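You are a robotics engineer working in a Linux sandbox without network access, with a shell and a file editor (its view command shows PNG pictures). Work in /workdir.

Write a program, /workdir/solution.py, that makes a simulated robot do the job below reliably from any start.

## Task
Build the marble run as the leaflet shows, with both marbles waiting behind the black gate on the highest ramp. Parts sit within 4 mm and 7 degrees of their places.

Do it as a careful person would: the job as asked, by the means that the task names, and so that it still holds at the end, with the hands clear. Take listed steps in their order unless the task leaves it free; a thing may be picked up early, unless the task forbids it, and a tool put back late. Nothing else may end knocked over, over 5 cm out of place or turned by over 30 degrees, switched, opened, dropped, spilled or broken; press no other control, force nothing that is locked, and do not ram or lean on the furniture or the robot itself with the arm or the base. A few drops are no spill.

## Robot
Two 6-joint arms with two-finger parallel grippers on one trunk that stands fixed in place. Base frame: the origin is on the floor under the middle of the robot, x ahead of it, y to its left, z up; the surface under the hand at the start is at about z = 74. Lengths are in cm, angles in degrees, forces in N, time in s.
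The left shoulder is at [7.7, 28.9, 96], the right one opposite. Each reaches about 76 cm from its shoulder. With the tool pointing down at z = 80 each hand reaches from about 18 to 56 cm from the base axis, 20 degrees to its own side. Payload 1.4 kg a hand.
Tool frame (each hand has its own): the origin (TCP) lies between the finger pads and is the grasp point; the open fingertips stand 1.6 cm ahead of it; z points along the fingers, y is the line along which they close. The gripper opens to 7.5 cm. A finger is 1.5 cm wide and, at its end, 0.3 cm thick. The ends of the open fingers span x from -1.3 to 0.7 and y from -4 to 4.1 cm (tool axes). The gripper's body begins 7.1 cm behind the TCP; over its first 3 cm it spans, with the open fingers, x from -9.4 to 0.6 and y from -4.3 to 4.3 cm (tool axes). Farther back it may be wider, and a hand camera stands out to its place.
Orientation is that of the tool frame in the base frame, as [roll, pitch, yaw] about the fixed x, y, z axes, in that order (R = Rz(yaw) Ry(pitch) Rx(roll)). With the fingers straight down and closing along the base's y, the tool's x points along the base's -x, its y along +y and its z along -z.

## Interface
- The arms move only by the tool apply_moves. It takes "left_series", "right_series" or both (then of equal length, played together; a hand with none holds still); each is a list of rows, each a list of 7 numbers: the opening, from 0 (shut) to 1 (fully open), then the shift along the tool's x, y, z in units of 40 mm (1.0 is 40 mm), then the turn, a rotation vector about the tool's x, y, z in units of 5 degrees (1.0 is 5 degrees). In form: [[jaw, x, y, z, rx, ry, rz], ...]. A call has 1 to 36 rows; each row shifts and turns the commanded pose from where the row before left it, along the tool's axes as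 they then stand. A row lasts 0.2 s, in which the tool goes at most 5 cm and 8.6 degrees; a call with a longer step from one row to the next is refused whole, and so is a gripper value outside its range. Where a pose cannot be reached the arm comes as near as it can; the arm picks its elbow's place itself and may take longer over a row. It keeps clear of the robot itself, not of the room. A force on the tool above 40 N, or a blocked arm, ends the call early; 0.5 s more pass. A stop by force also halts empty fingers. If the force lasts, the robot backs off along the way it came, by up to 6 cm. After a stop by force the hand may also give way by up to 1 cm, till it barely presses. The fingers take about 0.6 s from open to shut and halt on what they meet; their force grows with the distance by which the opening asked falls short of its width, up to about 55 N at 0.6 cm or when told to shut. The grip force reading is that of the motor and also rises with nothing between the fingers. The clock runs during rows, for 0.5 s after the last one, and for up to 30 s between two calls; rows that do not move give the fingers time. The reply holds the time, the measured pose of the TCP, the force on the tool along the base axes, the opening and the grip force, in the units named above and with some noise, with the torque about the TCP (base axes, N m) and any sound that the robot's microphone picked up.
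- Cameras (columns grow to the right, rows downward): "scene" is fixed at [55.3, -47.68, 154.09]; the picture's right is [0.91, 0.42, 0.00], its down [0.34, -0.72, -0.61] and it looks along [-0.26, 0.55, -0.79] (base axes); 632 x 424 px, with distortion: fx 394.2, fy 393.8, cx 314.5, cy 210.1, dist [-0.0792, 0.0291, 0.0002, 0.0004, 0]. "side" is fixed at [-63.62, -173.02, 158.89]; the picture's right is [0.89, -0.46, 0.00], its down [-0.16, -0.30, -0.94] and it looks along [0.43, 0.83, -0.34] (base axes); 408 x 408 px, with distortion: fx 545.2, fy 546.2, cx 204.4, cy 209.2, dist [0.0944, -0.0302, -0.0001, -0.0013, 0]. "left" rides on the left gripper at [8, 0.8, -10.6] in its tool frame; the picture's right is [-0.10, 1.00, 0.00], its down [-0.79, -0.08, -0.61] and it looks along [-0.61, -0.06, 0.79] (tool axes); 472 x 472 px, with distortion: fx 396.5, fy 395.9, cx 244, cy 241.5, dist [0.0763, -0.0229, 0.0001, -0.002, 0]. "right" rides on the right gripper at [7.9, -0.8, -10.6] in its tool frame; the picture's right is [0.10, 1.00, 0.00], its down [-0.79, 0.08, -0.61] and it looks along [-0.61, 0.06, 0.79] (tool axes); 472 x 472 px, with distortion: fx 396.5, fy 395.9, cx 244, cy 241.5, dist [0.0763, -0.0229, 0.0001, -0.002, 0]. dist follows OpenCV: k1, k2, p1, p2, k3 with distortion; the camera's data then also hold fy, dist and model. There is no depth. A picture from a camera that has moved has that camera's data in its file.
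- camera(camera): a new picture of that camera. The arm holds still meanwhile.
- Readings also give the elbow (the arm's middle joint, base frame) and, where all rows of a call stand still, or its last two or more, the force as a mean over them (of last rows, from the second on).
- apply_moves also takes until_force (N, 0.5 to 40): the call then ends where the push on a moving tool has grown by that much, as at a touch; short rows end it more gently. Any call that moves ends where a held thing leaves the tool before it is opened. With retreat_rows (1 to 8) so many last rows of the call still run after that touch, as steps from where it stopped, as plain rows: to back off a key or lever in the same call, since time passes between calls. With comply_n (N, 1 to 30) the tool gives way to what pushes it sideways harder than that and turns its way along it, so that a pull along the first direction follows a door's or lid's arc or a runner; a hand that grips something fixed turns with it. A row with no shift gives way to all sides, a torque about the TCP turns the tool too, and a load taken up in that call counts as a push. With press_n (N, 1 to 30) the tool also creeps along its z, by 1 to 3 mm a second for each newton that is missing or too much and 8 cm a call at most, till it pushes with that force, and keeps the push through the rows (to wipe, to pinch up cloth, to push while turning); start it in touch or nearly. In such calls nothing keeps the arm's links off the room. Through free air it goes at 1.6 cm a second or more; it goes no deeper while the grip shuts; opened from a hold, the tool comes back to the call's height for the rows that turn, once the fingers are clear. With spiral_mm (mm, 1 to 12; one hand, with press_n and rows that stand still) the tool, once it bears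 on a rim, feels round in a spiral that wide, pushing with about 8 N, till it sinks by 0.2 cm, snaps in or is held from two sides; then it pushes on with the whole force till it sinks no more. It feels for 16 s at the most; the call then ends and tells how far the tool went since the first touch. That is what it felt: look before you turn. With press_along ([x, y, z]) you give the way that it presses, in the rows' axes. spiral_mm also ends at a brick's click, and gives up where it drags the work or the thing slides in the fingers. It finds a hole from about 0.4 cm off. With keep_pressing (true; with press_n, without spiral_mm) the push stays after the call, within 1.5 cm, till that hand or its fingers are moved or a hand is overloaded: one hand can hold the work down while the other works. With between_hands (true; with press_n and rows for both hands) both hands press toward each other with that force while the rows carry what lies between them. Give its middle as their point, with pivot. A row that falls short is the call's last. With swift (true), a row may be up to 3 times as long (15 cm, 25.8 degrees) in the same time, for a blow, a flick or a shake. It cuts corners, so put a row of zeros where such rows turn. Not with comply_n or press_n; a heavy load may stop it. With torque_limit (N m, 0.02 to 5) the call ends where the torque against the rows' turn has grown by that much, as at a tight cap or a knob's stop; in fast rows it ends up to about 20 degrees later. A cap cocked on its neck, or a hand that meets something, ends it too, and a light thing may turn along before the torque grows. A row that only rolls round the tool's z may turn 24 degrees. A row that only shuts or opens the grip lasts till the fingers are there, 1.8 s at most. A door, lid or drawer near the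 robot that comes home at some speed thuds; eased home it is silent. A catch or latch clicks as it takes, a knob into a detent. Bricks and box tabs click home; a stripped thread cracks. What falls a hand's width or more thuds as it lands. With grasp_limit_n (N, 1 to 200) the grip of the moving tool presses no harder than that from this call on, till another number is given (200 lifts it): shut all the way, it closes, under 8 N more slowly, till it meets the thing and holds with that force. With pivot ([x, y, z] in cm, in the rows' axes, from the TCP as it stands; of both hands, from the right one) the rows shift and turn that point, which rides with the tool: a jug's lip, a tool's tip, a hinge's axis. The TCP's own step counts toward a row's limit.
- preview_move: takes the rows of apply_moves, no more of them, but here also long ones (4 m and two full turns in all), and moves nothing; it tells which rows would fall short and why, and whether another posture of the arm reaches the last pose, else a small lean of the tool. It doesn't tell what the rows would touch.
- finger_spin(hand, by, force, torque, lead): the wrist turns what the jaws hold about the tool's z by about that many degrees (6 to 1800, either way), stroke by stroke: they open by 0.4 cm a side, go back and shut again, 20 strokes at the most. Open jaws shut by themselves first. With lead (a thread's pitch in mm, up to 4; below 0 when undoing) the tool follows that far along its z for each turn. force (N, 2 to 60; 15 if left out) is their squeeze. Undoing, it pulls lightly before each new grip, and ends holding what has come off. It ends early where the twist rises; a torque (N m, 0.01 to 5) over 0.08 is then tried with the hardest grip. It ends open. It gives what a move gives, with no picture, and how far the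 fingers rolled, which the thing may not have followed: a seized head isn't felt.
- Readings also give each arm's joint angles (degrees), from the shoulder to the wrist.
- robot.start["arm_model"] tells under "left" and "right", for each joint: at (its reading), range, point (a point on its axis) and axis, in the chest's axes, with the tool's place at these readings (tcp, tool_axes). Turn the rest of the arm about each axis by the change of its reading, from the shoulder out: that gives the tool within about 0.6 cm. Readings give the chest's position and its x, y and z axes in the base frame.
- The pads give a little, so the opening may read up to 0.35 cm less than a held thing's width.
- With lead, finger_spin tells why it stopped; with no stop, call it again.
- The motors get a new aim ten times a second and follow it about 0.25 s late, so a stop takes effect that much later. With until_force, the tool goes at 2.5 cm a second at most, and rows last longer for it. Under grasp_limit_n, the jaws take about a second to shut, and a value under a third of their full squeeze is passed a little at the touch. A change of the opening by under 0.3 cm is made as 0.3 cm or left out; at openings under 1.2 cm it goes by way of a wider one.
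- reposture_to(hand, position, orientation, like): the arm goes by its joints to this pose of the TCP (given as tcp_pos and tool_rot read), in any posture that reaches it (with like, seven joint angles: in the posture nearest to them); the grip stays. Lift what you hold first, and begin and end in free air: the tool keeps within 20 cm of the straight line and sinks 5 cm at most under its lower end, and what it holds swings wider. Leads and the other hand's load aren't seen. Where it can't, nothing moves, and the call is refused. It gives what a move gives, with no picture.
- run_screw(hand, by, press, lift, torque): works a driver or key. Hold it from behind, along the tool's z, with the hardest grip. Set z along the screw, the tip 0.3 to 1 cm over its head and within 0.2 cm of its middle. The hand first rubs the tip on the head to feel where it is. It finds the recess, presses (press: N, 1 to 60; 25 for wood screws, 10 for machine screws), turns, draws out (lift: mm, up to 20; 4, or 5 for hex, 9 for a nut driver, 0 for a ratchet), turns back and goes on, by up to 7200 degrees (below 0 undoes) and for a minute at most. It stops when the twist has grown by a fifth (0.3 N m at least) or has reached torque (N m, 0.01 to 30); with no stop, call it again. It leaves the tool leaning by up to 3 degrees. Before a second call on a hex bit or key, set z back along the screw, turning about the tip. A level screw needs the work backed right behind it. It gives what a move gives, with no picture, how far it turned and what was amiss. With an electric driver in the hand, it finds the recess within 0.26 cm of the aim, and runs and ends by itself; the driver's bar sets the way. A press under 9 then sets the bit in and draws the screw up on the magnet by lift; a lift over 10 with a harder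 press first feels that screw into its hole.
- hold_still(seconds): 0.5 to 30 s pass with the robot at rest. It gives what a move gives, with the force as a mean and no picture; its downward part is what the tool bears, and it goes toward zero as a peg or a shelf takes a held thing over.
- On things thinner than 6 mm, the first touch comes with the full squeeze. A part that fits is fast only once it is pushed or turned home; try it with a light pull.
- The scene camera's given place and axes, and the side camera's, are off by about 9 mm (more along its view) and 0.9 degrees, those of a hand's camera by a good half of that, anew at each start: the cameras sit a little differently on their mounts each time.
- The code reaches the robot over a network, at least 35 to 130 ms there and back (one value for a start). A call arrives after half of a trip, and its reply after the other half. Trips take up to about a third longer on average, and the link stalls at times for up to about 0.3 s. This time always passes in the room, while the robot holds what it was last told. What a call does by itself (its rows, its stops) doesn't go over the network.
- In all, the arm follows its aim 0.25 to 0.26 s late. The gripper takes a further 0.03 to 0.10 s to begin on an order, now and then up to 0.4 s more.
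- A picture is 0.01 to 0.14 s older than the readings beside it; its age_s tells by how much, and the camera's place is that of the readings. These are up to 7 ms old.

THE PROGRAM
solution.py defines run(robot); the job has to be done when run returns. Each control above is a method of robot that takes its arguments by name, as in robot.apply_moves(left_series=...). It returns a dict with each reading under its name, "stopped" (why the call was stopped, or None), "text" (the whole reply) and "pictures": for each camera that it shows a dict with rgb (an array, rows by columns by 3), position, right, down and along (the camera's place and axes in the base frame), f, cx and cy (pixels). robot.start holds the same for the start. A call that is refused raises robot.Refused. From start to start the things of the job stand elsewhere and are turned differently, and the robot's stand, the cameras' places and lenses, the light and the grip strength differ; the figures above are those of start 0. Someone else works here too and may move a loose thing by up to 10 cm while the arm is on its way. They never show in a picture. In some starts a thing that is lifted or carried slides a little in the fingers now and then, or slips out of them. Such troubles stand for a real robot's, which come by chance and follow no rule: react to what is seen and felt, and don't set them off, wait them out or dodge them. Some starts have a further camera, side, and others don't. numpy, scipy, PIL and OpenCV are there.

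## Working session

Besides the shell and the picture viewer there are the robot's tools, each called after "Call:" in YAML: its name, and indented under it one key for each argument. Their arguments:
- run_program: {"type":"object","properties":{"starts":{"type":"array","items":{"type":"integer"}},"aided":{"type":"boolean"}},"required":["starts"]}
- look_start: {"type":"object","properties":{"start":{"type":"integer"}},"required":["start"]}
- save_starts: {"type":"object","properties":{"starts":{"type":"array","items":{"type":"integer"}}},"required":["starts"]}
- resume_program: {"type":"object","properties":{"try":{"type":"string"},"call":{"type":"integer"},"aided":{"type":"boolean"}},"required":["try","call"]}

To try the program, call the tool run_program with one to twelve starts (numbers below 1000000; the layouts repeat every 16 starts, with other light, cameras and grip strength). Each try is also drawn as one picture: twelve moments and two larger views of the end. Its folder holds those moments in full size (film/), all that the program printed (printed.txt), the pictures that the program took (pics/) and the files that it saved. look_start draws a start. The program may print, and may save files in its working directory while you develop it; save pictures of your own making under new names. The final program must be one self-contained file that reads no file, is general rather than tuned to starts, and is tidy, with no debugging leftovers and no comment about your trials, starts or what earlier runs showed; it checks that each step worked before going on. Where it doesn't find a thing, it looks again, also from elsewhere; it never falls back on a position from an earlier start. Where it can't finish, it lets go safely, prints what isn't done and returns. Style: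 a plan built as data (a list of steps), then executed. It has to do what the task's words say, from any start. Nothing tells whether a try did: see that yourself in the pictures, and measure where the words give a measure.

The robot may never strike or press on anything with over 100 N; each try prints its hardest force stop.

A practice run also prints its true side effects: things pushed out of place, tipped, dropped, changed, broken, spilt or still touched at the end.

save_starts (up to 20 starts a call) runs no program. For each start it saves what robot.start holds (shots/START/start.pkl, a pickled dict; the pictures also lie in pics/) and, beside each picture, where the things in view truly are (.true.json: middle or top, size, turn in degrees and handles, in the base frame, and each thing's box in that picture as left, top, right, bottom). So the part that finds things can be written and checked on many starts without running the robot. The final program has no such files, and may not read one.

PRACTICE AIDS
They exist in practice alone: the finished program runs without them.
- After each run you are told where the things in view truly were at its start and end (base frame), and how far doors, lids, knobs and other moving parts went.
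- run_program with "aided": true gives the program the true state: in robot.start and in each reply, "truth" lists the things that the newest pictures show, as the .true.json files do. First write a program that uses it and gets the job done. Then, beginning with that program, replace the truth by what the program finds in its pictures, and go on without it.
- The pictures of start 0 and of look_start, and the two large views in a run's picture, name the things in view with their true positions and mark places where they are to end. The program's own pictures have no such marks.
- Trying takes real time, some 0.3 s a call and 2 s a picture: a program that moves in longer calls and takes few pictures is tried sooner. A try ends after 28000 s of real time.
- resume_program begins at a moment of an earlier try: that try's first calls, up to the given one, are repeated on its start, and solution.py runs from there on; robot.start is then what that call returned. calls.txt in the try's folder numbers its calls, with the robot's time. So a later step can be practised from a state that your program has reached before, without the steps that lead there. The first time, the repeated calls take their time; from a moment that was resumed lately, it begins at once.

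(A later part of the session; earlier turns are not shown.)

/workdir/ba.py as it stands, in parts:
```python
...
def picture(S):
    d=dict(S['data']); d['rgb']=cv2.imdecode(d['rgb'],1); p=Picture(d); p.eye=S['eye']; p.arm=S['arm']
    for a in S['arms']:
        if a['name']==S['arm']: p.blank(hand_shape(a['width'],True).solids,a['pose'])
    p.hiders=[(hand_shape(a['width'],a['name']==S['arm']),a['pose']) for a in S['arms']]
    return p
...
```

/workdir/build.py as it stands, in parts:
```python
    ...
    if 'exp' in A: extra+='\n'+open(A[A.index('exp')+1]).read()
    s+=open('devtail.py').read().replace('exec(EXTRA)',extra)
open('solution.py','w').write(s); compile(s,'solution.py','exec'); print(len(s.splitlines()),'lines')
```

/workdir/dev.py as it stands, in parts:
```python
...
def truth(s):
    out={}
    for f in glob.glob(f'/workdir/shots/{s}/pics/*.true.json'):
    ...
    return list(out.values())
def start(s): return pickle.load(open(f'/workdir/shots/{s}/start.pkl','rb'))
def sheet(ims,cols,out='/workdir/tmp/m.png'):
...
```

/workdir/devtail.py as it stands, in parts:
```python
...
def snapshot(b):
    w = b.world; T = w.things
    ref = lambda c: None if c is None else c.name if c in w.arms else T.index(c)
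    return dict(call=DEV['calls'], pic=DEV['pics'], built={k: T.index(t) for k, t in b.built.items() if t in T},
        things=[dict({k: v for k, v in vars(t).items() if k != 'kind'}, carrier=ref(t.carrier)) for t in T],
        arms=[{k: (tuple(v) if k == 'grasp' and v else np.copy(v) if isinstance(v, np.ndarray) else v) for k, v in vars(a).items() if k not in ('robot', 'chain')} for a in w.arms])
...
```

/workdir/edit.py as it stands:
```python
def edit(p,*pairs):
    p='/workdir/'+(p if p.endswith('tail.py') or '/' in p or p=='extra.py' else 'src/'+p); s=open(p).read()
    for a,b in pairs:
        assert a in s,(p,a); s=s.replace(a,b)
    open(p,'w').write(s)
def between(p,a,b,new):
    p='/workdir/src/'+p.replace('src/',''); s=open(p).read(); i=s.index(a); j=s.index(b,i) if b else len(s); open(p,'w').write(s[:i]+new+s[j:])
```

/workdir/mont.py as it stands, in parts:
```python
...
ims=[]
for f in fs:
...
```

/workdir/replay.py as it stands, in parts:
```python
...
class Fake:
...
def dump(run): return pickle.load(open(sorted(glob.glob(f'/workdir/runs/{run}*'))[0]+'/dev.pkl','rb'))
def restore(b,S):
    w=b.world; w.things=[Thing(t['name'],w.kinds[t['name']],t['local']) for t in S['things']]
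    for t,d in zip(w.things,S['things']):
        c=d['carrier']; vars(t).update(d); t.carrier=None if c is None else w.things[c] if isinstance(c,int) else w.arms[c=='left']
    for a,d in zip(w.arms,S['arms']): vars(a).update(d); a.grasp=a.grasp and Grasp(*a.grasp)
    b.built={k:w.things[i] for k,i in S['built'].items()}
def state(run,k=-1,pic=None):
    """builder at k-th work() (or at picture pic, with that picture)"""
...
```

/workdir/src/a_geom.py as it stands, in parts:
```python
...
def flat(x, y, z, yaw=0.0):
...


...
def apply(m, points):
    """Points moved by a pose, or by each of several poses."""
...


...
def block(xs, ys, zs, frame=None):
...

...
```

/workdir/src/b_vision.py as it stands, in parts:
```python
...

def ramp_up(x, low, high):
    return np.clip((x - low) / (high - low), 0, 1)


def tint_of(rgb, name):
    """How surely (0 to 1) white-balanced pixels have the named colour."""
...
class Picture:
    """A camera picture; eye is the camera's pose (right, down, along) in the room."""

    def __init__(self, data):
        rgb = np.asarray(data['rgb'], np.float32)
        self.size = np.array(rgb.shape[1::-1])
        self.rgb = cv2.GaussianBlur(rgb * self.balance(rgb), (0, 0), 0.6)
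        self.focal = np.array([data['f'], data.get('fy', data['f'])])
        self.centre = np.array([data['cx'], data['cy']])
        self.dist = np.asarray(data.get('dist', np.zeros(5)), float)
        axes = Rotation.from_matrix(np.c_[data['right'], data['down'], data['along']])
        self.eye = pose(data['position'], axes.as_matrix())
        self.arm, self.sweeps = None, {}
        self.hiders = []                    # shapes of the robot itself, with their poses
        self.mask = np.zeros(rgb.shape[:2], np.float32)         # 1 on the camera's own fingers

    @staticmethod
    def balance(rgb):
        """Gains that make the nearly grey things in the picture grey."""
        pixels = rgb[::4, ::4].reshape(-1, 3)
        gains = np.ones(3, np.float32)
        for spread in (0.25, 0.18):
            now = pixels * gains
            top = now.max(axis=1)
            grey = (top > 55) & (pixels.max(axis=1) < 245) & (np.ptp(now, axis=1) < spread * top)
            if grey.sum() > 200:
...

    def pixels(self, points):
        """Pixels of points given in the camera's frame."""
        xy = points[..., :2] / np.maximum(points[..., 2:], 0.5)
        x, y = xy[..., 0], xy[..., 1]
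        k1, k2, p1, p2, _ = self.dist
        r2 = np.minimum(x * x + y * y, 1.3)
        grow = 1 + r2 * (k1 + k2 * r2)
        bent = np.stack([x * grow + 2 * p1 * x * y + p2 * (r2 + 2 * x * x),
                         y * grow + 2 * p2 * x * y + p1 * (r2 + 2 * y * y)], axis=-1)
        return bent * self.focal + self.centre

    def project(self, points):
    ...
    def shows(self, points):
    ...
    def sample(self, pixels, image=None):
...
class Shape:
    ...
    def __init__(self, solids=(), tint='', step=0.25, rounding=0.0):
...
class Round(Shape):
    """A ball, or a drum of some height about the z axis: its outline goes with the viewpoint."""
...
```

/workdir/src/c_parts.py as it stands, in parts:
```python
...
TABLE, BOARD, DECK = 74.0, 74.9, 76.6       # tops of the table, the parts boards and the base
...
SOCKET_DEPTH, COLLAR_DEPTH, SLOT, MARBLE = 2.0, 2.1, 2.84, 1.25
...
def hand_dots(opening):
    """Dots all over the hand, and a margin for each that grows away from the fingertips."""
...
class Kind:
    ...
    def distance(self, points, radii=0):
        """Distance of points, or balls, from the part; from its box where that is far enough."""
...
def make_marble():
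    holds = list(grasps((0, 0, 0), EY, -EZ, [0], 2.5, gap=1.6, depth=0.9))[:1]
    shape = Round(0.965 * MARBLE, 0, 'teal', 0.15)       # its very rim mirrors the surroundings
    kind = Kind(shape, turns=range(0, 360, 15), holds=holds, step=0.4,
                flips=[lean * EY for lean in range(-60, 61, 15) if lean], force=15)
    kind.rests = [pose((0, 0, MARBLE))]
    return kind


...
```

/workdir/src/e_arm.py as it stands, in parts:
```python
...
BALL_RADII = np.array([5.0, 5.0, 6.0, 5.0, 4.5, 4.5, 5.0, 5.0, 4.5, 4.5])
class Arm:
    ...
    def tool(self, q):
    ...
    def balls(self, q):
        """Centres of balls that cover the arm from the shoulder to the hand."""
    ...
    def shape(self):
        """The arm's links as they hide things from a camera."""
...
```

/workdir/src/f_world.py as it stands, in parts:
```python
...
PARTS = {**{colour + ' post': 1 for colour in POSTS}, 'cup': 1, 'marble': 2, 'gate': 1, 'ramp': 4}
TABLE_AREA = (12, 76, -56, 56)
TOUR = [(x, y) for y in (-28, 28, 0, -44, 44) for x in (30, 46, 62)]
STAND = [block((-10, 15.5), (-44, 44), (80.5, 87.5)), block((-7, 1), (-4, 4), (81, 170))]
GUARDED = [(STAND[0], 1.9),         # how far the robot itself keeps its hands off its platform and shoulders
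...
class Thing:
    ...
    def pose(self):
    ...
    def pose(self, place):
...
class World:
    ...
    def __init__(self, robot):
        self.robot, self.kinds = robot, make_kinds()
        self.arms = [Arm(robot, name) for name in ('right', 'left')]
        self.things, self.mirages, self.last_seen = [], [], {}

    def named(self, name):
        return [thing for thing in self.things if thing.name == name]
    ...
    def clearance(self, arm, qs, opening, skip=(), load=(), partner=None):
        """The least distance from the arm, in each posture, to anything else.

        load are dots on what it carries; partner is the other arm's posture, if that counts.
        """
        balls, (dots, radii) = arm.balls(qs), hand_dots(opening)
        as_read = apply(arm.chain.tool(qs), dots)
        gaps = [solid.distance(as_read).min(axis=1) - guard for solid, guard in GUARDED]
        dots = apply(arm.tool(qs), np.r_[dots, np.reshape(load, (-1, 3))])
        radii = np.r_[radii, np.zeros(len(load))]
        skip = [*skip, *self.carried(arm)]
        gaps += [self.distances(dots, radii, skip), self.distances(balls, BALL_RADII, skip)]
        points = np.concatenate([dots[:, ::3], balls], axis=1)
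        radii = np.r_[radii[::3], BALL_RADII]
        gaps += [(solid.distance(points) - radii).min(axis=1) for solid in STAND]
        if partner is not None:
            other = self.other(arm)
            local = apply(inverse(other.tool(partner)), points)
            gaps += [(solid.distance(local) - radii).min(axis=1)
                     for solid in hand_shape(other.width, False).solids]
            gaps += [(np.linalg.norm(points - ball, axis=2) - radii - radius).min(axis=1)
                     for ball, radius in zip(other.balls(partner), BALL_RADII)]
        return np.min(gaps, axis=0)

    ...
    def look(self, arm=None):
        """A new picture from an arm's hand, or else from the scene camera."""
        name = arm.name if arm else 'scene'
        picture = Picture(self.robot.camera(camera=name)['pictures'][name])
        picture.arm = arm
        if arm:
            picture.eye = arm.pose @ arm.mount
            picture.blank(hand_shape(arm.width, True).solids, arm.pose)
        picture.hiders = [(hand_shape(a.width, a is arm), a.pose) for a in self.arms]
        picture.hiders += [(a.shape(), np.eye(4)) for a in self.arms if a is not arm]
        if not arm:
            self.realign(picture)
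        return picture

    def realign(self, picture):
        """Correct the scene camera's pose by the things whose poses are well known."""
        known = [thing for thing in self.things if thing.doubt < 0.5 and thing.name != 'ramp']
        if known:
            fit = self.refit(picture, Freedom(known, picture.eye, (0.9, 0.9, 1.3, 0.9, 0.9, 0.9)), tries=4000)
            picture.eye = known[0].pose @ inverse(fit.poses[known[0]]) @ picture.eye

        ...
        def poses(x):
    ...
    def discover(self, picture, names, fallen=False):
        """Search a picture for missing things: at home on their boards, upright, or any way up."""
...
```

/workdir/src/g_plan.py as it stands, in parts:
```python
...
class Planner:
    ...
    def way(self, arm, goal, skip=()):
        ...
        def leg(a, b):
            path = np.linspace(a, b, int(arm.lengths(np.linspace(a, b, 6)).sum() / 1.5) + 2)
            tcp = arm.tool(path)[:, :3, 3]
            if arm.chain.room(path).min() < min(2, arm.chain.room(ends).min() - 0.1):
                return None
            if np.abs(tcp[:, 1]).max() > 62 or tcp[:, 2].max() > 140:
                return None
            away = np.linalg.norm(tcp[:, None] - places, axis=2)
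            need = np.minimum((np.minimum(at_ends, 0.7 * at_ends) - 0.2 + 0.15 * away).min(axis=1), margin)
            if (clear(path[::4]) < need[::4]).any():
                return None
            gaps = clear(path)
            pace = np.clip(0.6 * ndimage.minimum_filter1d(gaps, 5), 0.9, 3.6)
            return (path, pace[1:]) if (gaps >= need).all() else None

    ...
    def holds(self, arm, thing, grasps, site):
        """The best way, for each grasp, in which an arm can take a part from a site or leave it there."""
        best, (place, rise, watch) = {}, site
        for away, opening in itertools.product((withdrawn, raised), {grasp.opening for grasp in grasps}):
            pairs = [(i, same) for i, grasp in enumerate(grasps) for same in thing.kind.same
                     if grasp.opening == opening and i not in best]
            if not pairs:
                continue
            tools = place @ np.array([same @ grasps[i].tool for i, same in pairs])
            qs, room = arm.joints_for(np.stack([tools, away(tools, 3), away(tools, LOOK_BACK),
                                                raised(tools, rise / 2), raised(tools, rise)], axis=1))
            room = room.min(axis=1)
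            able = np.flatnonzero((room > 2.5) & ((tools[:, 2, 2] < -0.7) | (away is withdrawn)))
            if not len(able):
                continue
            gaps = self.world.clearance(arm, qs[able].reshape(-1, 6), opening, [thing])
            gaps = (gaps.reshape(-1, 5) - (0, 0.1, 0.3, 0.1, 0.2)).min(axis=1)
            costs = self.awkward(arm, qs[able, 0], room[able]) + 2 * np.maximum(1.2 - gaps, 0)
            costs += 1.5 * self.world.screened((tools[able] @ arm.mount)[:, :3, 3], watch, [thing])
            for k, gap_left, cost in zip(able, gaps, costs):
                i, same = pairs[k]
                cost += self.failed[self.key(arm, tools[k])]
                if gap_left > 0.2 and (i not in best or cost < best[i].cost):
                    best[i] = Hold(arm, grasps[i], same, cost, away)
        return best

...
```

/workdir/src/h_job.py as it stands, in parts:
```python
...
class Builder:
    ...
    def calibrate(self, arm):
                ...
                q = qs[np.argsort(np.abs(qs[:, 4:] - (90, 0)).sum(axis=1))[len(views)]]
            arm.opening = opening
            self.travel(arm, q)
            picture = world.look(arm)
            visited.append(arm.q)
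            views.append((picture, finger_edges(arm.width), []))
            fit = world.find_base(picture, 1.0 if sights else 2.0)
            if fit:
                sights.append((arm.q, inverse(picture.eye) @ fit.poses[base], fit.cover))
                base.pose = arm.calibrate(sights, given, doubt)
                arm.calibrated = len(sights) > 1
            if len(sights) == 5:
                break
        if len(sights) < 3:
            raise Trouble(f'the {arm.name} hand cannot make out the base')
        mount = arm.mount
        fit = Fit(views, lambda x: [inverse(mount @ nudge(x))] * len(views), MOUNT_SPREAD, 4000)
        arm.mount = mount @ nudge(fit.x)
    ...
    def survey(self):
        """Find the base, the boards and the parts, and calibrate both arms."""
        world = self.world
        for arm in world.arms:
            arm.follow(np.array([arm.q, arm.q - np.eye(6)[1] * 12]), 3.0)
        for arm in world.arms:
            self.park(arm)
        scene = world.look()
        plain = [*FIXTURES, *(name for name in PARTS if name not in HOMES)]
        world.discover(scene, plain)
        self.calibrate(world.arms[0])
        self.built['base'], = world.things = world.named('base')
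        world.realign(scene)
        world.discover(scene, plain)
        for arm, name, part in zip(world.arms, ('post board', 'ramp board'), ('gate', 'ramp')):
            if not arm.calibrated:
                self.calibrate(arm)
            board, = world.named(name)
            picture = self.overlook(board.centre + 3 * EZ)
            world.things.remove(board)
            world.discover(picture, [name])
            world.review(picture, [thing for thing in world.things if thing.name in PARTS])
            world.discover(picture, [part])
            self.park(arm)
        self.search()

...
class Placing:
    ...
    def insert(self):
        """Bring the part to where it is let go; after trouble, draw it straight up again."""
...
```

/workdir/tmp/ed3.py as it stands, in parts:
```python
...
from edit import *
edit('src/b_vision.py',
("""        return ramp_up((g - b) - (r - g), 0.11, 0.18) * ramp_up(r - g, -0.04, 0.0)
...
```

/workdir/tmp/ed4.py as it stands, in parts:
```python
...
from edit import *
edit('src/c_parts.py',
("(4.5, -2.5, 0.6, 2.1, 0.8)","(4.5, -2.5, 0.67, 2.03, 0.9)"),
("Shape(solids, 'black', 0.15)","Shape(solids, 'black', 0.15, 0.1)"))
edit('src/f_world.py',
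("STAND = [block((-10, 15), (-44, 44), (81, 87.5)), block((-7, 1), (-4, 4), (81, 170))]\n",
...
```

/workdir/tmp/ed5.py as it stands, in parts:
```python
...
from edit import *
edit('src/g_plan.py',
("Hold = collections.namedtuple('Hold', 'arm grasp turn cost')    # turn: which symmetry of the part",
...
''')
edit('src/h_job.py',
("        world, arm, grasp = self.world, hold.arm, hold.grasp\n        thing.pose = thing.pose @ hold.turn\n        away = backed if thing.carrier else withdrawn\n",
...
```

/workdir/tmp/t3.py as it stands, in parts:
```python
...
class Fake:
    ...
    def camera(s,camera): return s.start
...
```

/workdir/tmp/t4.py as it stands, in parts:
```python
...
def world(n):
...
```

View /workdir/tmp/m.png

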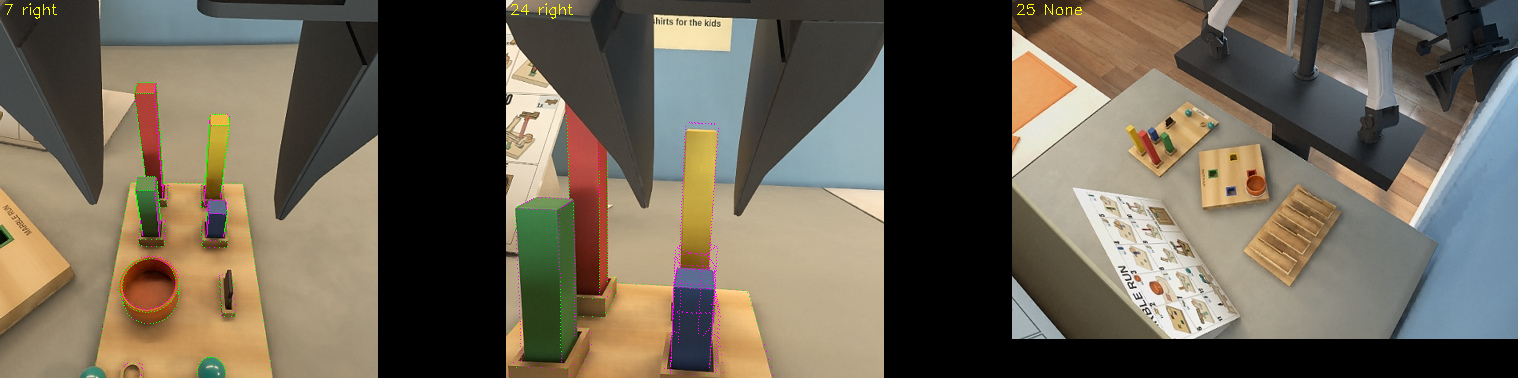

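```bash
cd /workdir && cat > tmp/r2.py <<'E'
import sys; sys.path.insert(0,'/workdir')
from replay import *
D=dump('025_start1')
def px(n,pts):
    b,p=state(D,pic=n); im=p.rgb[::-1,::-1]
    print(n,Picture.balance(np.float32(cv2.imdecode(D['shots'][n]['data']['rgb'],1))))
    for name,x,y in pts:
        v=im[y,x]; print('  ',name,v.astype(int),(v/(v.sum()+12)).round(2),tint_of(v,name).round(2))
px(24,[('blue',232,348),('blue',232,375),('blue',232,430),('yellow',243,180),('yellow',240,310),('green',40,255),('green',35,290),('green',72,290),('green',35,420),('red',95,230),('red',120,230),('red',95,340),('blue',340,170),('wood',290,420),('white',400,300)])
px(7,[('blue',270,255),('blue',270,280),('white',380,350)])
E
python3 tmp/r2.py; free -m | head -2
```

```text
24 [1.14 0.97 0.88]
   blue [ 82  87 112] [0.28 0.3  0.38] 0.27
   blue [28 34 49] [0.23 0.28 0.4 ] 0.79
   blue [26 28 41] [0.25 0.26 0.38] 0.8
   yellow [217 154  49] [0.5  0.36 0.11] 0.99
   yellow [147  92  19] [0.54 0.34 0.07] 0.59
   green [107 128  60] [0.35 0.42 0.2 ] 0.27
   green [45 90 37] [0.24 0.49 0.2 ] 1.0
   green [49 72 27] [0.31 0.45 0.17] 1.0
   green [28 42 11] [0.3  0.44 0.13] 1.0
   red [168  45  35] [0.65 0.17 0.13] 1.0
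   red [183  40  26] [0.7  0.16 0.1 ] 1.0
   red [61 13  5] [0.67 0.14 0.06] 1.0
   blue [54 42 34] [0.38 0.3  0.24] 0.0
   wood [233 143  71] [0.51 0.31 0.15] 1.0
   white [212 162 116] [0.42 0.32 0.23] 0.0
7 [1.06 0.97 0.94]
   blue [ 77  82 109] [0.28 0.29 0.39] 0.44
   blue [24 28 41] [0.23 0.26 0.39] 0.95
   white [172 137 102] [0.41 0.32 0.24] 0.0
               total        used        free      shared  buff/cache   available
Mem:            3984         370        3197          13         641        3614
```

```bash
cd /workdir && cat > tmp/c1.py <<'E'
import sys; sys.path.insert(0,'/workdir')
from replay import *
for run in ('018','025_start1','025_start2','01[0-9]_start5'):
  try: D=dump(run)
  except Exception: continue
  out=collections.defaultdict(list)
  for n,S in list(D['shots'].items())[:150]:
    d=dict(S['data']); raw=cv2.imdecode(d['rgb'],1); d['rgb']=raw; p=Picture(d); p.eye=S['eye']
    for name,P,_,doubt in S['things']:
        if name in('base','post board','ramp board') and doubt<1.3:
            pts=apply(P,[(x,y,0) for x in np.linspace(-7,7,15) for y in np.linspace(-9,9,15)]); ok=p.shows(pts)
            if ok.sum()>100:
                v=p.sample(p.project(pts[ok])[None],raw.astype(np.float32))[0]; v=v[(v.sum(1)>200)&(v[:,0]>v[:,2]*1.15)&(v[:,0]<v[:,2]*2.4)&(v.max(1)<250)]
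                if len(v)>50: m=np.median(v/v[:,1:2],axis=0); out[S['arm']].append([m[0],m[2],*(lambda g:(g[0]/g[1],g[2]/g[1]))(Picture.balance(raw.astype(np.float32)))])
  for a,v in out.items():
    v=np.array(v); print(run,a,len(v),'wood r/g b/g',np.median(v[:,:2],0),'sd',v[:,:2].std(0),'gain',np.median(v[:,2:],0),'min',v[:,2:].min(0),'max',v[:,2:].max(0))
print()
for n in [*range(21),28,29,30,46,62,78]:
    st=start(n); T=truth(n); s=''
    for cam in ('scene','right','left'):
        d=st['pictures'][cam]; raw=np.float32(d['rgb']); p=Picture(d); V=[]
        for t in T:
            if t['name'] in('marble run base','post board','ramp board'):
                pts=apply(flat(*t['centre'][:2],DECK if 'base' in t['name'] else BOARD,t['yaw']),[(x,y,0) for x in np.linspace(-6,6,15) for y in np.linspace(-8,8,15)]); ok=p.shows(pts)
                if ok.any(): V+=list(p.sample(p.project(pts[ok])[None],raw)[0])
        v=np.reshape(V,(-1,3)); v=v[(v.sum(1)>150)&(v[:,0]>v[:,2]*1.15)&(v[:,0]<v[:,2]*2.6)&(v.max(1)<250)]
        g=Picture.balance(raw)
        if len(v)>40: m=np.median(v/v[:,1:2],axis=0); s+=f' | {m[0]:.2f} {m[2]:.2f} ({m[0]*g[0]/g[1]:.2f} {m[2]*g[2]/g[1]:.2f})'
        else: s+=' | -'
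    print(n,s)
E
python3 tmp/c1.py
```

```text
018 right 54 wood r/g b/g [1.31 0.62] sd [0.03 0.02] gain [0.98 1.06] min [0.94 1.05] max [0.98 1.07]
018 left 4 wood r/g b/g [1.26 0.64] sd [0.03 0.02] gain [1.01 1.04] min [1.01 1.04] max [1.02 1.05]
025_start1 right 28 wood r/g b/g [1.34 0.58] sd [0.01 0.01] gain [0.97 1.08] min [0.9  0.91] max [1.18 1.17]
025_start1 left 58 wood r/g b/g [1.29 0.6 ] sd [0.02 0.01] gain [0.93 1.16] min [0.91 0.94] max [1.13 1.18]
025_start1 None 15 wood r/g b/g [1.29 0.6 ] sd [0.02 0.01] gain [0.95 1.08] min [0.95 1.08] max [0.95 1.08]
025_start2 right 112 wood r/g b/g [1.29 0.61] sd [0.03 0.02] gain [0.97 1.1 ] min [0.94 1.09] max [0.99 1.11]
025_start2 left 23 wood r/g b/g [1.3  0.62] sd [0.03 0.03] gain [0.95 1.1 ] min [0.94 1.08] max [0.97 1.11]
025_start2 None 3 wood r/g b/g [1.27 0.62] sd [0.03 0.01] gain [0.99 1.08] min [0.99 1.08] max [0.99 1.08]

0  | 1.28 0.61 (1.26 0.65) | 1.25 0.67 (1.21 0.71) | 1.19 0.68 (1.20 0.71)
1  | 1.31 0.60 (1.26 0.64) | 1.39 0.57 (1.47 0.55) | 1.32 0.59 (1.47 0.55)
2  | 1.27 0.60 (1.26 0.65) | 1.26 0.65 (1.23 0.71) | 1.27 0.66 (1.21 0.72)
3  | 1.20 0.66 (1.24 0.68) | 1.14 0.71 (1.24 0.71) | 1.13 0.71 (1.19 0.74)
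4  | 1.27 0.59 (1.25 0.64) | 1.22 0.64 (1.20 0.71) | 1.23 0.66 (1.20 0.73)
5  | 1.35 0.61 (1.24 0.65) | 1.23 0.65 (1.17 0.72) | 1.29 0.65 (1.17 0.73)
6  | 1.23 0.62 (1.22 0.66) | 1.19 0.68 (1.20 0.72) | 1.20 0.67 (1.18 0.74)
7  | 1.23 0.64 (1.23 0.67) | 1.20 0.66 (1.19 0.71) | 1.25 0.65 (1.23 0.71)
8  | 1.28 0.60 (1.28 0.65) | 1.28 0.64 (1.25 0.70) | 1.25 0.66 (1.22 0.73)
9  | 1.20 0.62 (1.25 0.65) | 1.17 0.68 (1.19 0.73) | 1.16 0.69 (1.20 0.72)
10  | 1.28 0.62 (1.26 0.65) | 1.19 0.70 (1.20 0.72) | 1.17 0.72 (1.18 0.74)
11  | 1.18 0.64 (1.20 0.69) | 1.28 0.63 (1.19 0.71) | 1.29 0.61 (1.20 0.71)
12  | 1.35 0.60 (1.20 0.69) | 1.25 0.64 (1.13 0.74) | 1.17 0.67 (1.15 0.73)
13  | 1.25 0.62 (1.21 0.68) | 1.24 0.61 (1.19 0.69) | 1.15 0.70 (1.16 0.75)
14  | 1.33 0.61 (1.25 0.66) | 1.28 0.64 (1.23 0.72) | 1.27 0.67 (1.19 0.73)
15  | 1.27 0.63 (1.27 0.66) | 1.23 0.66 (1.24 0.70) | 1.22 0.67 (1.21 0.71)
16  | 1.29 0.61 (1.23 0.67) | 1.23 0.66 (1.20 0.71) | 1.27 0.65 (1.19 0.71)
17  | 1.30 0.58 (1.25 0.66) | 1.22 0.66 (1.19 0.72) | 1.21 0.67 (1.23 0.70)
18  | 1.27 0.61 (1.25 0.65) | 1.25 0.65 (1.21 0.71) | 1.22 0.67 (1.19 0.73)
19  | 1.25 0.61 (1.24 0.65) | 1.24 0.67 (1.21 0.70) | 1.21 0.68 (1.20 0.72)
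20  | 1.21 0.65 (1.22 0.68) | 1.20 0.67 (1.19 0.71) | 1.23 0.66 (1.19 0.73)
28  | 1.22 0.63 (1.19 0.69) | 1.14 0.69 (1.09 0.77) | -
29  | 1.29 0.61 (1.19 0.68) | 1.17 0.68 (1.10 0.75) | 1.22 0.69 (1.18 0.74)
30  | 1.28 0.59 (1.24 0.66) | 1.25 0.65 (1.21 0.72) | 1.26 0.65 (1.23 0.71)
46  | 1.29 0.66 (1.26 0.70) | 1.30 0.66 (1.25 0.69) | 1.19 0.68 (1.19 0.72)
62  | 1.26 0.60 (1.25 0.64) | 1.24 0.63 (1.23 0.69) | 1.16 0.69 (1.19 0.73)
78  | 1.26 0.60 (1.28 0.64) | 1.21 0.67 (1.26 0.71) | 1.22 0.66 (1.19 0.72)
```

```bash
cd /workdir && python3 view.py 025_start2 3 0.7 153:none 159:none 161:none; ./lg 025_start2 "WORK ramp on the yellow" -v | grep -v "pulse" | head -24 | cut -c1-170
```

```text
153; right
159; right
161; right
[233c 81p 68s] WORK ramp on the yellow post
[233c 81p 69s] route ramp [46.4 28.94 78.52] ['take left .2 [4.6 . 3.2] [. . -1.]', 'pass right 4.9 [-5.4 . 4.1] [.9 . -.5]', 'put right 2.3 [-5.4 . 4.1] [.9 . -.5]']
[234c 81p 69s] . follow right [.67 -.04 -.32 .22 .62 .69]
[236c 82p 70s] . board .67/1002 [-.08 -.18 .11 -.64 1.03 -.04]
[236c 82p 70s] loose ramp [46.4 28.82 78.6] .79/394 [.02 .02 -.04 .18 -.09 -.25]
[238c 83p 70s] . board .70/783 [. -.03 -.01 .17 -.09 -.02]
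[238c 83p 70s] loose ramp [46.39 28.78 78.6] .79/374 [-.01 -. -. .31 .14 .06]
[239c 83p 70s] . follow left [.01 -.24 .61 -.43 .16 .17]
[243c 83p 70s] grip left 0 3.72
[244c 83p 70s] . follow left [-.04 -.1 .64 -.26 -. .06]
[245c 84p 70s] held by left .68/234 [-.04 -.01 .04 -.15 .02 -.39]
[245c 84p 70s] WORK ramp on the yellow post
[245c 84p 71s] route ramp [46.16 28.86 82.87] ['pass right 4.6 [-5.4 . 3.9] [1. . -.2]', 'put right 3.6 [-5.4 . 3.9] [1. . -.2]']
[248c 84p 71s] . follow left [.36 -.12 .39 -.03 .71 .42]
[249c 85p 71s] held by left .62/233 [-.02 -.02 .01 -.19 -.07 -.45]
[250c 85p 71s] . follow right [-.45 .46 -.2 .72 -.03 -1.08]
[251c 86p 71s] held by right .76/382 [-.05 .04 -.15 2.23 1. .41]
[252c 86p 71s] . follow right [-.42 -.13 -.09 .25 -.81 -.79]
[253c 87p 72s] held by right .80/374 [-.08 .14 .13 -1.74 .3 .24]
[257c 87p 72s] grip right 0 3.75
[258c 87p 72s] grip left 7.1 7.14
[261c 88p 72s] held by right .79/320 [-.09 -. -.03 .76 -.11 .53]
[261c 88p 72s] WORK ramp on the yellow post
[261c 88p 72s] route ramp [27.69 -1.18 100.87] ['put right 3.6 [-5.5 -. 3.8] [1. . -.2]']
```

View /workdir/tmp/m.png

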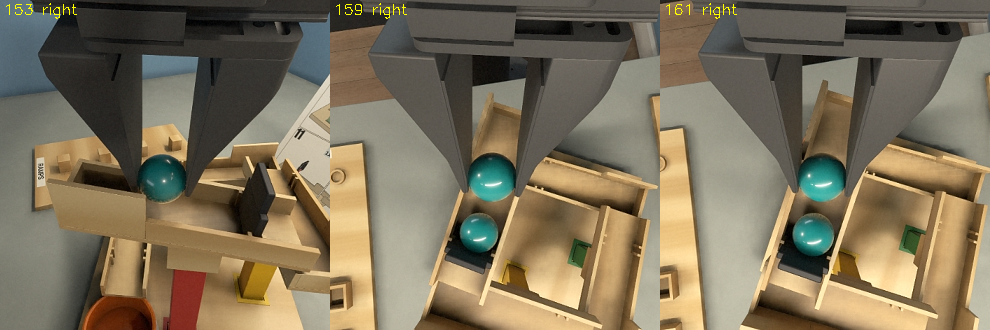

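```bash
cd /workdir && ./lg 025_start2 "\[261c" -v | grep -v "pulse" | sed -n 3,18p | cut -c1-170; python3 view.py 025_start2 3 0.7 89 90 91
```

```text
[261c 88p 72s] route ramp [27.69 -1.18 100.87] ['put right 3.6 [-5.5 -. 3.8] [1. . -.2]']
[263c 89p 72s] . see h 5.09 miss [-.11 .43 .67 -4.06 1.07] held .77/320 [. -. -.02] build .76/52 [-.15 .04 -.07]
[265c 90p 73s] . see h 2.80 miss [-.05 -.02 -.08 -.11 .79] held .78/320 [. -. .] build .84/144 [.08 -.19 .01]
[267c 91p 73s] . see h 2.80 miss [-.03 -.07 -.08 -.12 .65] held .78/320 [. -. .] build .84/145 [-.01 -.04 -.02]
[269c 92p 74s] . see h 2.48 miss [-. .02 .38 .14 .51] held .78/320 [. -. -.] build .83/221 [-.03 .01 .02]
[269c 92p 74s] lined up h 2.48 [-. .02 .38 .14 .51] bias [. . .] TRUE [-5.96 1.56 14.6] yaw -90 tilt 1 err [-.12 .01 .03]
[273c 93p 74s] . see h 1.26 miss [-.14 .18 .24 1.11 .24] held .78/311 [. -. -.] build .57/353 [.12 -.02 -.12]
[273c 93p 74s] pressed to 1.10: h 1.26 F [-2.7 1.1 .4] slid [. -. -.] TRUE [-6.19 1.79 13.3] yaw -90 tilt 0 err [-.05 -.01 .11]
[276c 94p 74s] . see h .23 miss [-.48 -.12 -1.49 2.63 .16] held .78/311 [. -. -.] build .64/373 [.01 .04 .05]
[276c 94p 74s] pressed to -.40: h .23 F [-3.3 -.4 -.5] slid [. -. -.] TRUE [-6.14 1.47 12.3] yaw -89 tilt 1 err [-.05 .13 .07]
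[277c 94p 74s] . follow right [-.14 -1.04 -.16 -.24 -.44 .71]
[279c 95p 75s] . see h .22 miss [-.51 -.19 -1.8 2.79 .51] held .78/310 [. -. .] build .63/356 [.02 .07 .03]
[279c 95p 75s] pressed to -.90: h .22 F [-2. -1.1 1.8] slid [. -. .] TRUE [-6.18 1.34 12.3] yaw -89 tilt 1 err [-.02 .2 .05]
[280c 95p 75s] grip right 7.1 7.14
[282c 96p 75s] TROUBLE the base is not where it was
[283c 96p 75s] resync right
89; right; ramp 0.77/320; base+blue +green+yello+cup+ramp+ramp 0.76/52
90; right; ramp 0.78/320; base+blue +green+yello+cup+ramp+ramp 0.84/144
91; right; ramp 0.78/320; base+blue +green+yello+cup+ramp+ramp 0.84/145
```

View /workdir/tmp/m.png

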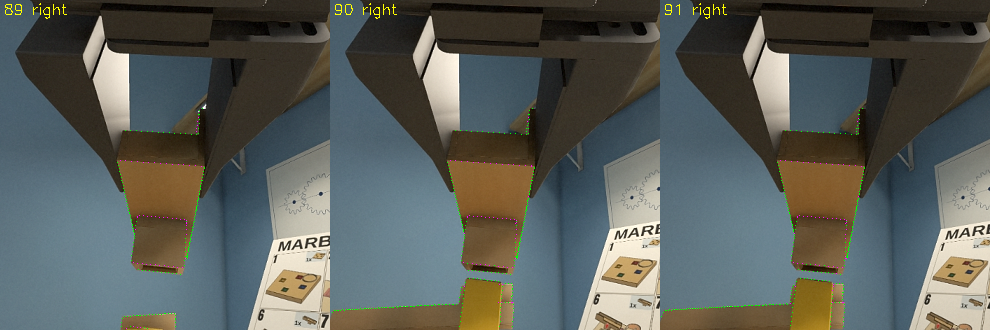

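```bash
cd /workdir && cat > tmp/r1.py <<'E'
import sys; sys.path.insert(0,'/workdir')
from replay import *
D=dump('025_start1')
S=next(s for s in D['states'] if s['call']==202); b=Builder(Fake(D['start'])); restore(b,S); a=b.world.arms[1]
P=apply(a.pose,hand_dots(7.5)[0]); B=a.balls(a.q); print(a.q,a.pose[:3,3],'hand max',P.max(0),'min',P.min(0)); print(B)
for n in range(76,84): s=D['shots'][n]; print(n,s['arm'],s['eye'][:3,3],s['eye'][:3,2])
E
python3 tmp/r1.py; grep STOP runs/025_start1/log.txt | cut -c150-420; python3 mont.py tmp/m.png 4 0.5 $(for n in 1 2 3 4 5 6 7 8 9 10 11 12 13 14 15 0; do ls shots/$n/pics/*scene.png; done)
```

```text
[-50.35  20.58  91.48  81.5   75.12  11.39] [25.85 46.9  95.64] hand max [ 34.12  60.59 110.12] min [19.17 41.35 93.27]
[[  9.18  34.15 106.04]
 [ 10.93  36.26 113.47]
 [ 12.68  38.36 120.9 ]
 [ 16.67  43.15 119.98]
 [ 20.66  47.95 119.05]
 [ 24.65  52.74 118.12]
 [ 28.64  57.53 117.19]
 [ 27.48  56.14 110.01]
 [ 30.58  59.87 108.79]
 [ 27.64  54.46 105.31]]
76 left [41.29 40.11 98.87] [ 0.77 -0.31 -0.55]
77 left [ 15.31   8.35 104.19] [ 0.59 -0.34 -0.74]
78 left [21.89  0.12 99.  ] [ 0.76 -0.2  -0.61]
79 left [ 37.57  14.31 102.88] [ 0.66 -0.51 -0.55]
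80 right [ 25.52 -36.33 107.78] [ 0.23 -0.4  -0.89]
81 right [ 17.7  -43.99 103.24] [ 0.77  0.2  -0.61]
82 right [ 33.7  -44.01 102.99] [ 0.83  0.11 -0.55]
83 None [ 72.26  41.73 166.46] [-0.41 -0.32 -0.86]
os: [26.9, 47.24, 95.51] | left_tool_rot: [-168.1, -16.1, -118.2] | left_wrist_force: [2.7, 2.7, -1.1] | left_wrist_torque: [-0.03, -0.01, -0.02] | left_grip_width: 7.49 | left_grasp_force: 0.0 | left_joint angles: [-50.4, 20.5, 0.0, 91.5, 81.5, 75.1, 11.4] | left_elbow:
```

View /workdir/tmp/m.png

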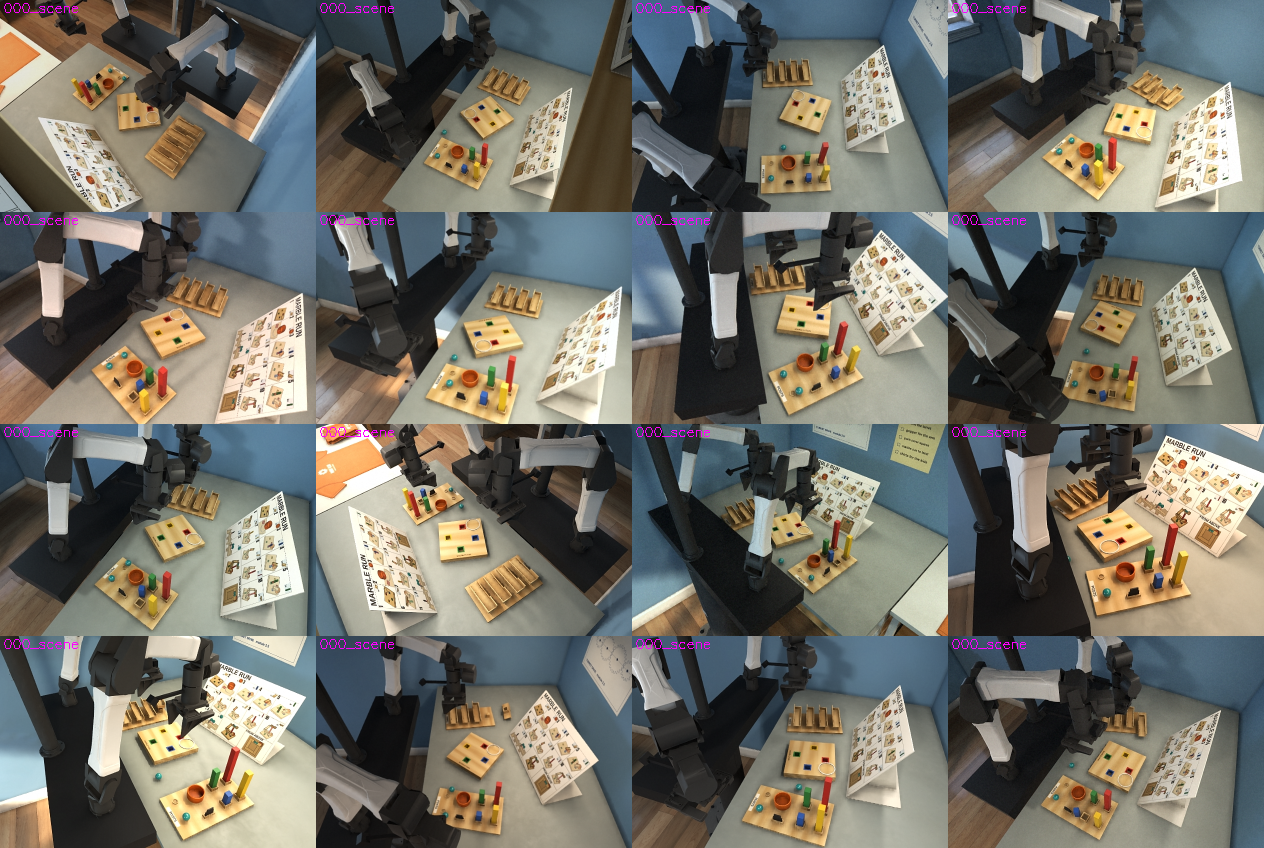

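```bash
cd /workdir && cat > tmp/w1.py <<'E'
import sys; sys.path.insert(0,'/workdir')
from replay import *
ims=[]
for n in range(16):
    p=Picture(start(n)['pictures']['scene']); xs,ys=np.meshgrid(np.arange(110,-10,-0.6),np.arange(90,-70,-0.6),indexing='ij')
    P=np.stack([xs,ys,np.full_like(xs,74)],-1); im=np.clip(p.sample(p.project(P))*1.2,0,255).astype(np.uint8); im[~p.shows(P)]=0
    for y in (50,60): im[::3,int((90-y)/.6)]=(255,255,0)
    for x in (20,80): im[int((110-x)/.6),::3]=(255,0,0)
    im=np.ascontiguousarray(im); cv2.putText(im,str(n),(3,14),0,0.5,(255,255,255),1); ims.append(im)
sheet(ims,4)
E
python3 tmp/w1.py
```

```text
(no output)
```

View /workdir/tmp/m.png

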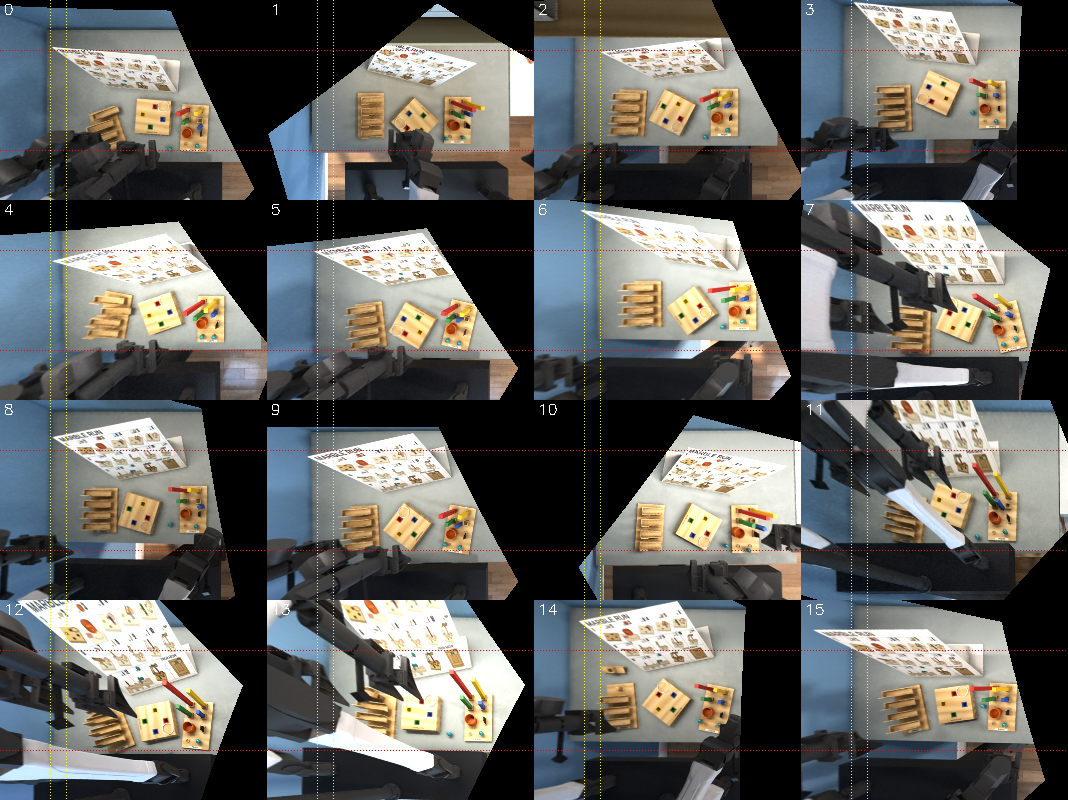

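```bash
cd /workdir && python3 - <<'E'
import sys; sys.path.insert(0,'/workdir')
from edit import *
# walls
edit('src/f_world.py',("TABLE_AREA = (12, 76, -56, 56)\n","TABLE_AREA = (12, 76, -56, 56)\nROOM = block((-20, 84), (-56, 50), (0, 150))        # beyond this there may be walls\n"),
("        gaps += [(solid.distance(points) - radii).min(axis=1) for solid in STAND]\n",
 "        gaps += [(solid.distance(points) - radii).min(axis=1) for solid in STAND]\n        gaps += [(-ROOM.distance(points) - radii).min(axis=1)]\n"))
edit('src/g_plan.py',("""            if np.abs(tcp[:, 1]).max() > 62 or tcp[:, 2].max() > 140:
                return None
""",""))
# shut fingers
edit('src/g_plan.py',("""            gaps = (gaps.reshape(-1, 5) - (0, 0.1, 0.3, 0.1, 0.2)).min(axis=1)
""","""            gaps = (gaps.reshape(-1, 5) - (0, 0.1, 0.3, 0.1, 0.2)).min(axis=1)
            for narrow in (width, (width + opening) / 2):
                gaps = np.minimum(gaps, self.world.clearance(arm, qs[able, 0], narrow, [thing]))
"""),
("        for away, opening in itertools.product((withdrawn, raised), {grasp.opening for grasp in grasps}):\n",
 "        jaws = {(grasp.width, grasp.opening) for grasp in grasps}\n        for away, (width, opening) in itertools.product((withdrawn, raised), jaws):\n"))
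# white balance
edit('src/b_vision.py',("""    def __init__(self, data):
        rgb = np.asarray(data['rgb'], np.float32)
        self.size = np.array(rgb.shape[1::-1])
        self.rgb = cv2.GaussianBlur(rgb * self.balance(rgb), (0, 0), 0.6)
""","""    def __init__(self, data, wood=WOOD):
        rgb = np.asarray(data['rgb'], np.float32)
        self.size = np.array(rgb.shape[1::-1])
        self.raw = cv2.GaussianBlur(rgb, (0, 0), 0.6)
        self.balance(wood)
"""),("        self.arm, self.sweeps = None, {}\n","        self.arm = None\n"),
("def ramp_up(","WOOD = (1.23, 1.0, 0.68)            # the colour of the base in neutral light\n\n\ndef ramp_up("))
between('b_vision.py','    @staticmethod\n    def balance(rgb)','    def pixels(','''    def balance(self, wood):
        """Take out the colour cast of a camera that shows the base in the given colour."""
        self.rgb, self.sweeps = self.raw * np.float32(np.divide(WOOD, wood)), {}

''')
edit('src/f_world.py',("        self.things, self.mirages, self.last_seen = [], [], {}\n","        self.things, self.mirages, self.last_seen = [], [], {}\n        self.woods = collections.defaultdict(lambda: [(1.26, 1.0, 0.64)])     # as each camera shows it\n"),
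("picture = Picture(self.robot.camera(camera=name)['pictures'][name])","picture = Picture(self.robot.camera(camera=name)['pictures'][name], np.median(self.woods[arm], axis=0))"),
("    def realign(self, picture):","""    def learn_colours(self, picture, base):
        \"\"\"Note the colour in which a camera shows the base, which has the given pose.\"\"\"
        spots = apply(base, list(itertools.product(range(-9, 10), range(-9, 10), [0])))
        rgb = picture.sample(picture.project(spots)[None], picture.raw)[0][picture.shows(spots)]
        colours = rgb[(rgb.sum(axis=1) > 150) & (rgb.max(axis=1) < 250)]
        colours = colours / colours[:, 1:2]
        colours = colours[np.abs(colours - WOOD).max(axis=1) < 0.22]
        if len(colours) > 50:
            self.woods[picture.arm] += [np.median(colours, axis=0)] * 2
            picture.balance(np.median(self.woods[picture.arm], axis=0))

    def realign(self, picture):"""))
edit('src/h_job.py',("            if fit:\n                sights.append(","            if fit:\n                world.learn_colours(picture, fit.poses[base])\n                sights.append("),
("        world.realign(scene)\n        world.discover(scene, plain)","        world.realign(scene)\n        world.learn_colours(scene, self.built['base'].pose)\n        world.discover(scene, plain)"))
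edit('src/c_parts.py',("Round(0.965 * MARBLE","Round(0.98 * MARBLE"))
edit('devtail.py',("built={k: T.index(t)","woods={a and a.name: v for a, v in w.woods.items()}, built={k: T.index(t)"))
edit('./replay.py',("    b.built={k:","    for k,v in S.get('woods',{}).items(): w.woods[k and w.arms[k=='left']]=v\n    b.built={k:"))
E
cat resume.py; cat > tmp/p1.py <<'E'
import sys; sys.path.insert(0,'/workdir/tmp'); sys.path.insert(0,'/workdir')
from t4 import *
b=world(0); w=b.world
for a in w.arms:
  for foot in (-55,-40,-30,-25,5):
    print(a.name,foot,[(round(float(np.abs(np.r_[apply(a.tool(q),hand_dots(7.5)[0])[:,1]]).max()),1),round(float((np.abs(a.balls(q)[:,1])+BALL_RADII).max()),1),round(float(w.clearance(a,q[None],7.5)[0]),1)) for q in [np.array([foot,l,e,75,90,0.]) for l,e in((-35,85),(-10,65),(-50,95))]])
E
python3 tmp/p1.py
```

```text
_init = Builder.__init__
def _resumed(b, robot):
    st, S = RESUME; robot.start = st; keep = Arm.resync; Arm.resync = lambda a: None
    _init(b, robot); Arm.resync = keep; DEV['calls'], DEV['pics'] = S['call'], S['pic']; DEV['start'] = st
    w = b.world; w.things = [Thing(t['name'], w.kinds[t['name']], t['local']) for t in S['things']]
    for t, d in zip(w.things, S['things']):
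        c = d['carrier']; vars(t).update(d); t.carrier = None if c is None else w.things[c] if isinstance(c, int) else w.arms[c == 'left']
    for a, d in zip(w.arms, S['arms']): vars(a).update(d); a.grasp = a.grasp and Grasp(*a.grasp)
    b.built = {k: w.things[i] for k, i in S['built'].items()}; DEV['builder'] = b; DEV['world'] = w
Builder.__init__ = _resumed
Builder.survey = lambda b: None
right -55 [(49.1, 44.3, 6.0), (57.9, 53.8, -2.0), (44.7, 39.1, 5.1)]
right -40 [(46.3, 42.2, 6.0), (53.1, 49.6, 2.7), (42.8, 38.1, 6.0)]
right -30 [(43.8, 40.5, 6.0), (49.2, 46.3, 4.1), (41.1, 37.3, 4.2)]
right -25 [(42.3, 39.5, 6.0), (47.0, 44.4, 4.1), (40.1, 36.9, 3.5)]
right 5 [(35.1, 37.1, 6.0), (34.1, 36.2, 4.1), (35.6, 37.6, 1.8)]
left -55 [(49.1, 44.3, 1.3), (57.8, 53.8, -8.2), (44.7, 39.1, 5.1)]
left -40 [(46.3, 42.2, 3.8), (53.1, 49.6, -3.7), (42.8, 38.1, 6.0)]
left -30 [(43.8, 40.5, 6.0), (49.2, 46.3, 0.3), (41.0, 37.3, 4.2)]
left -25 [(42.3, 39.5, 6.0), (47.0, 44.4, 2.4), (40.0, 36.9, 3.5)]
left 5 [(35.1, 37.1, 6.0), (34.1, 36.2, 4.1), (35.6, 37.6, 1.8)]
```

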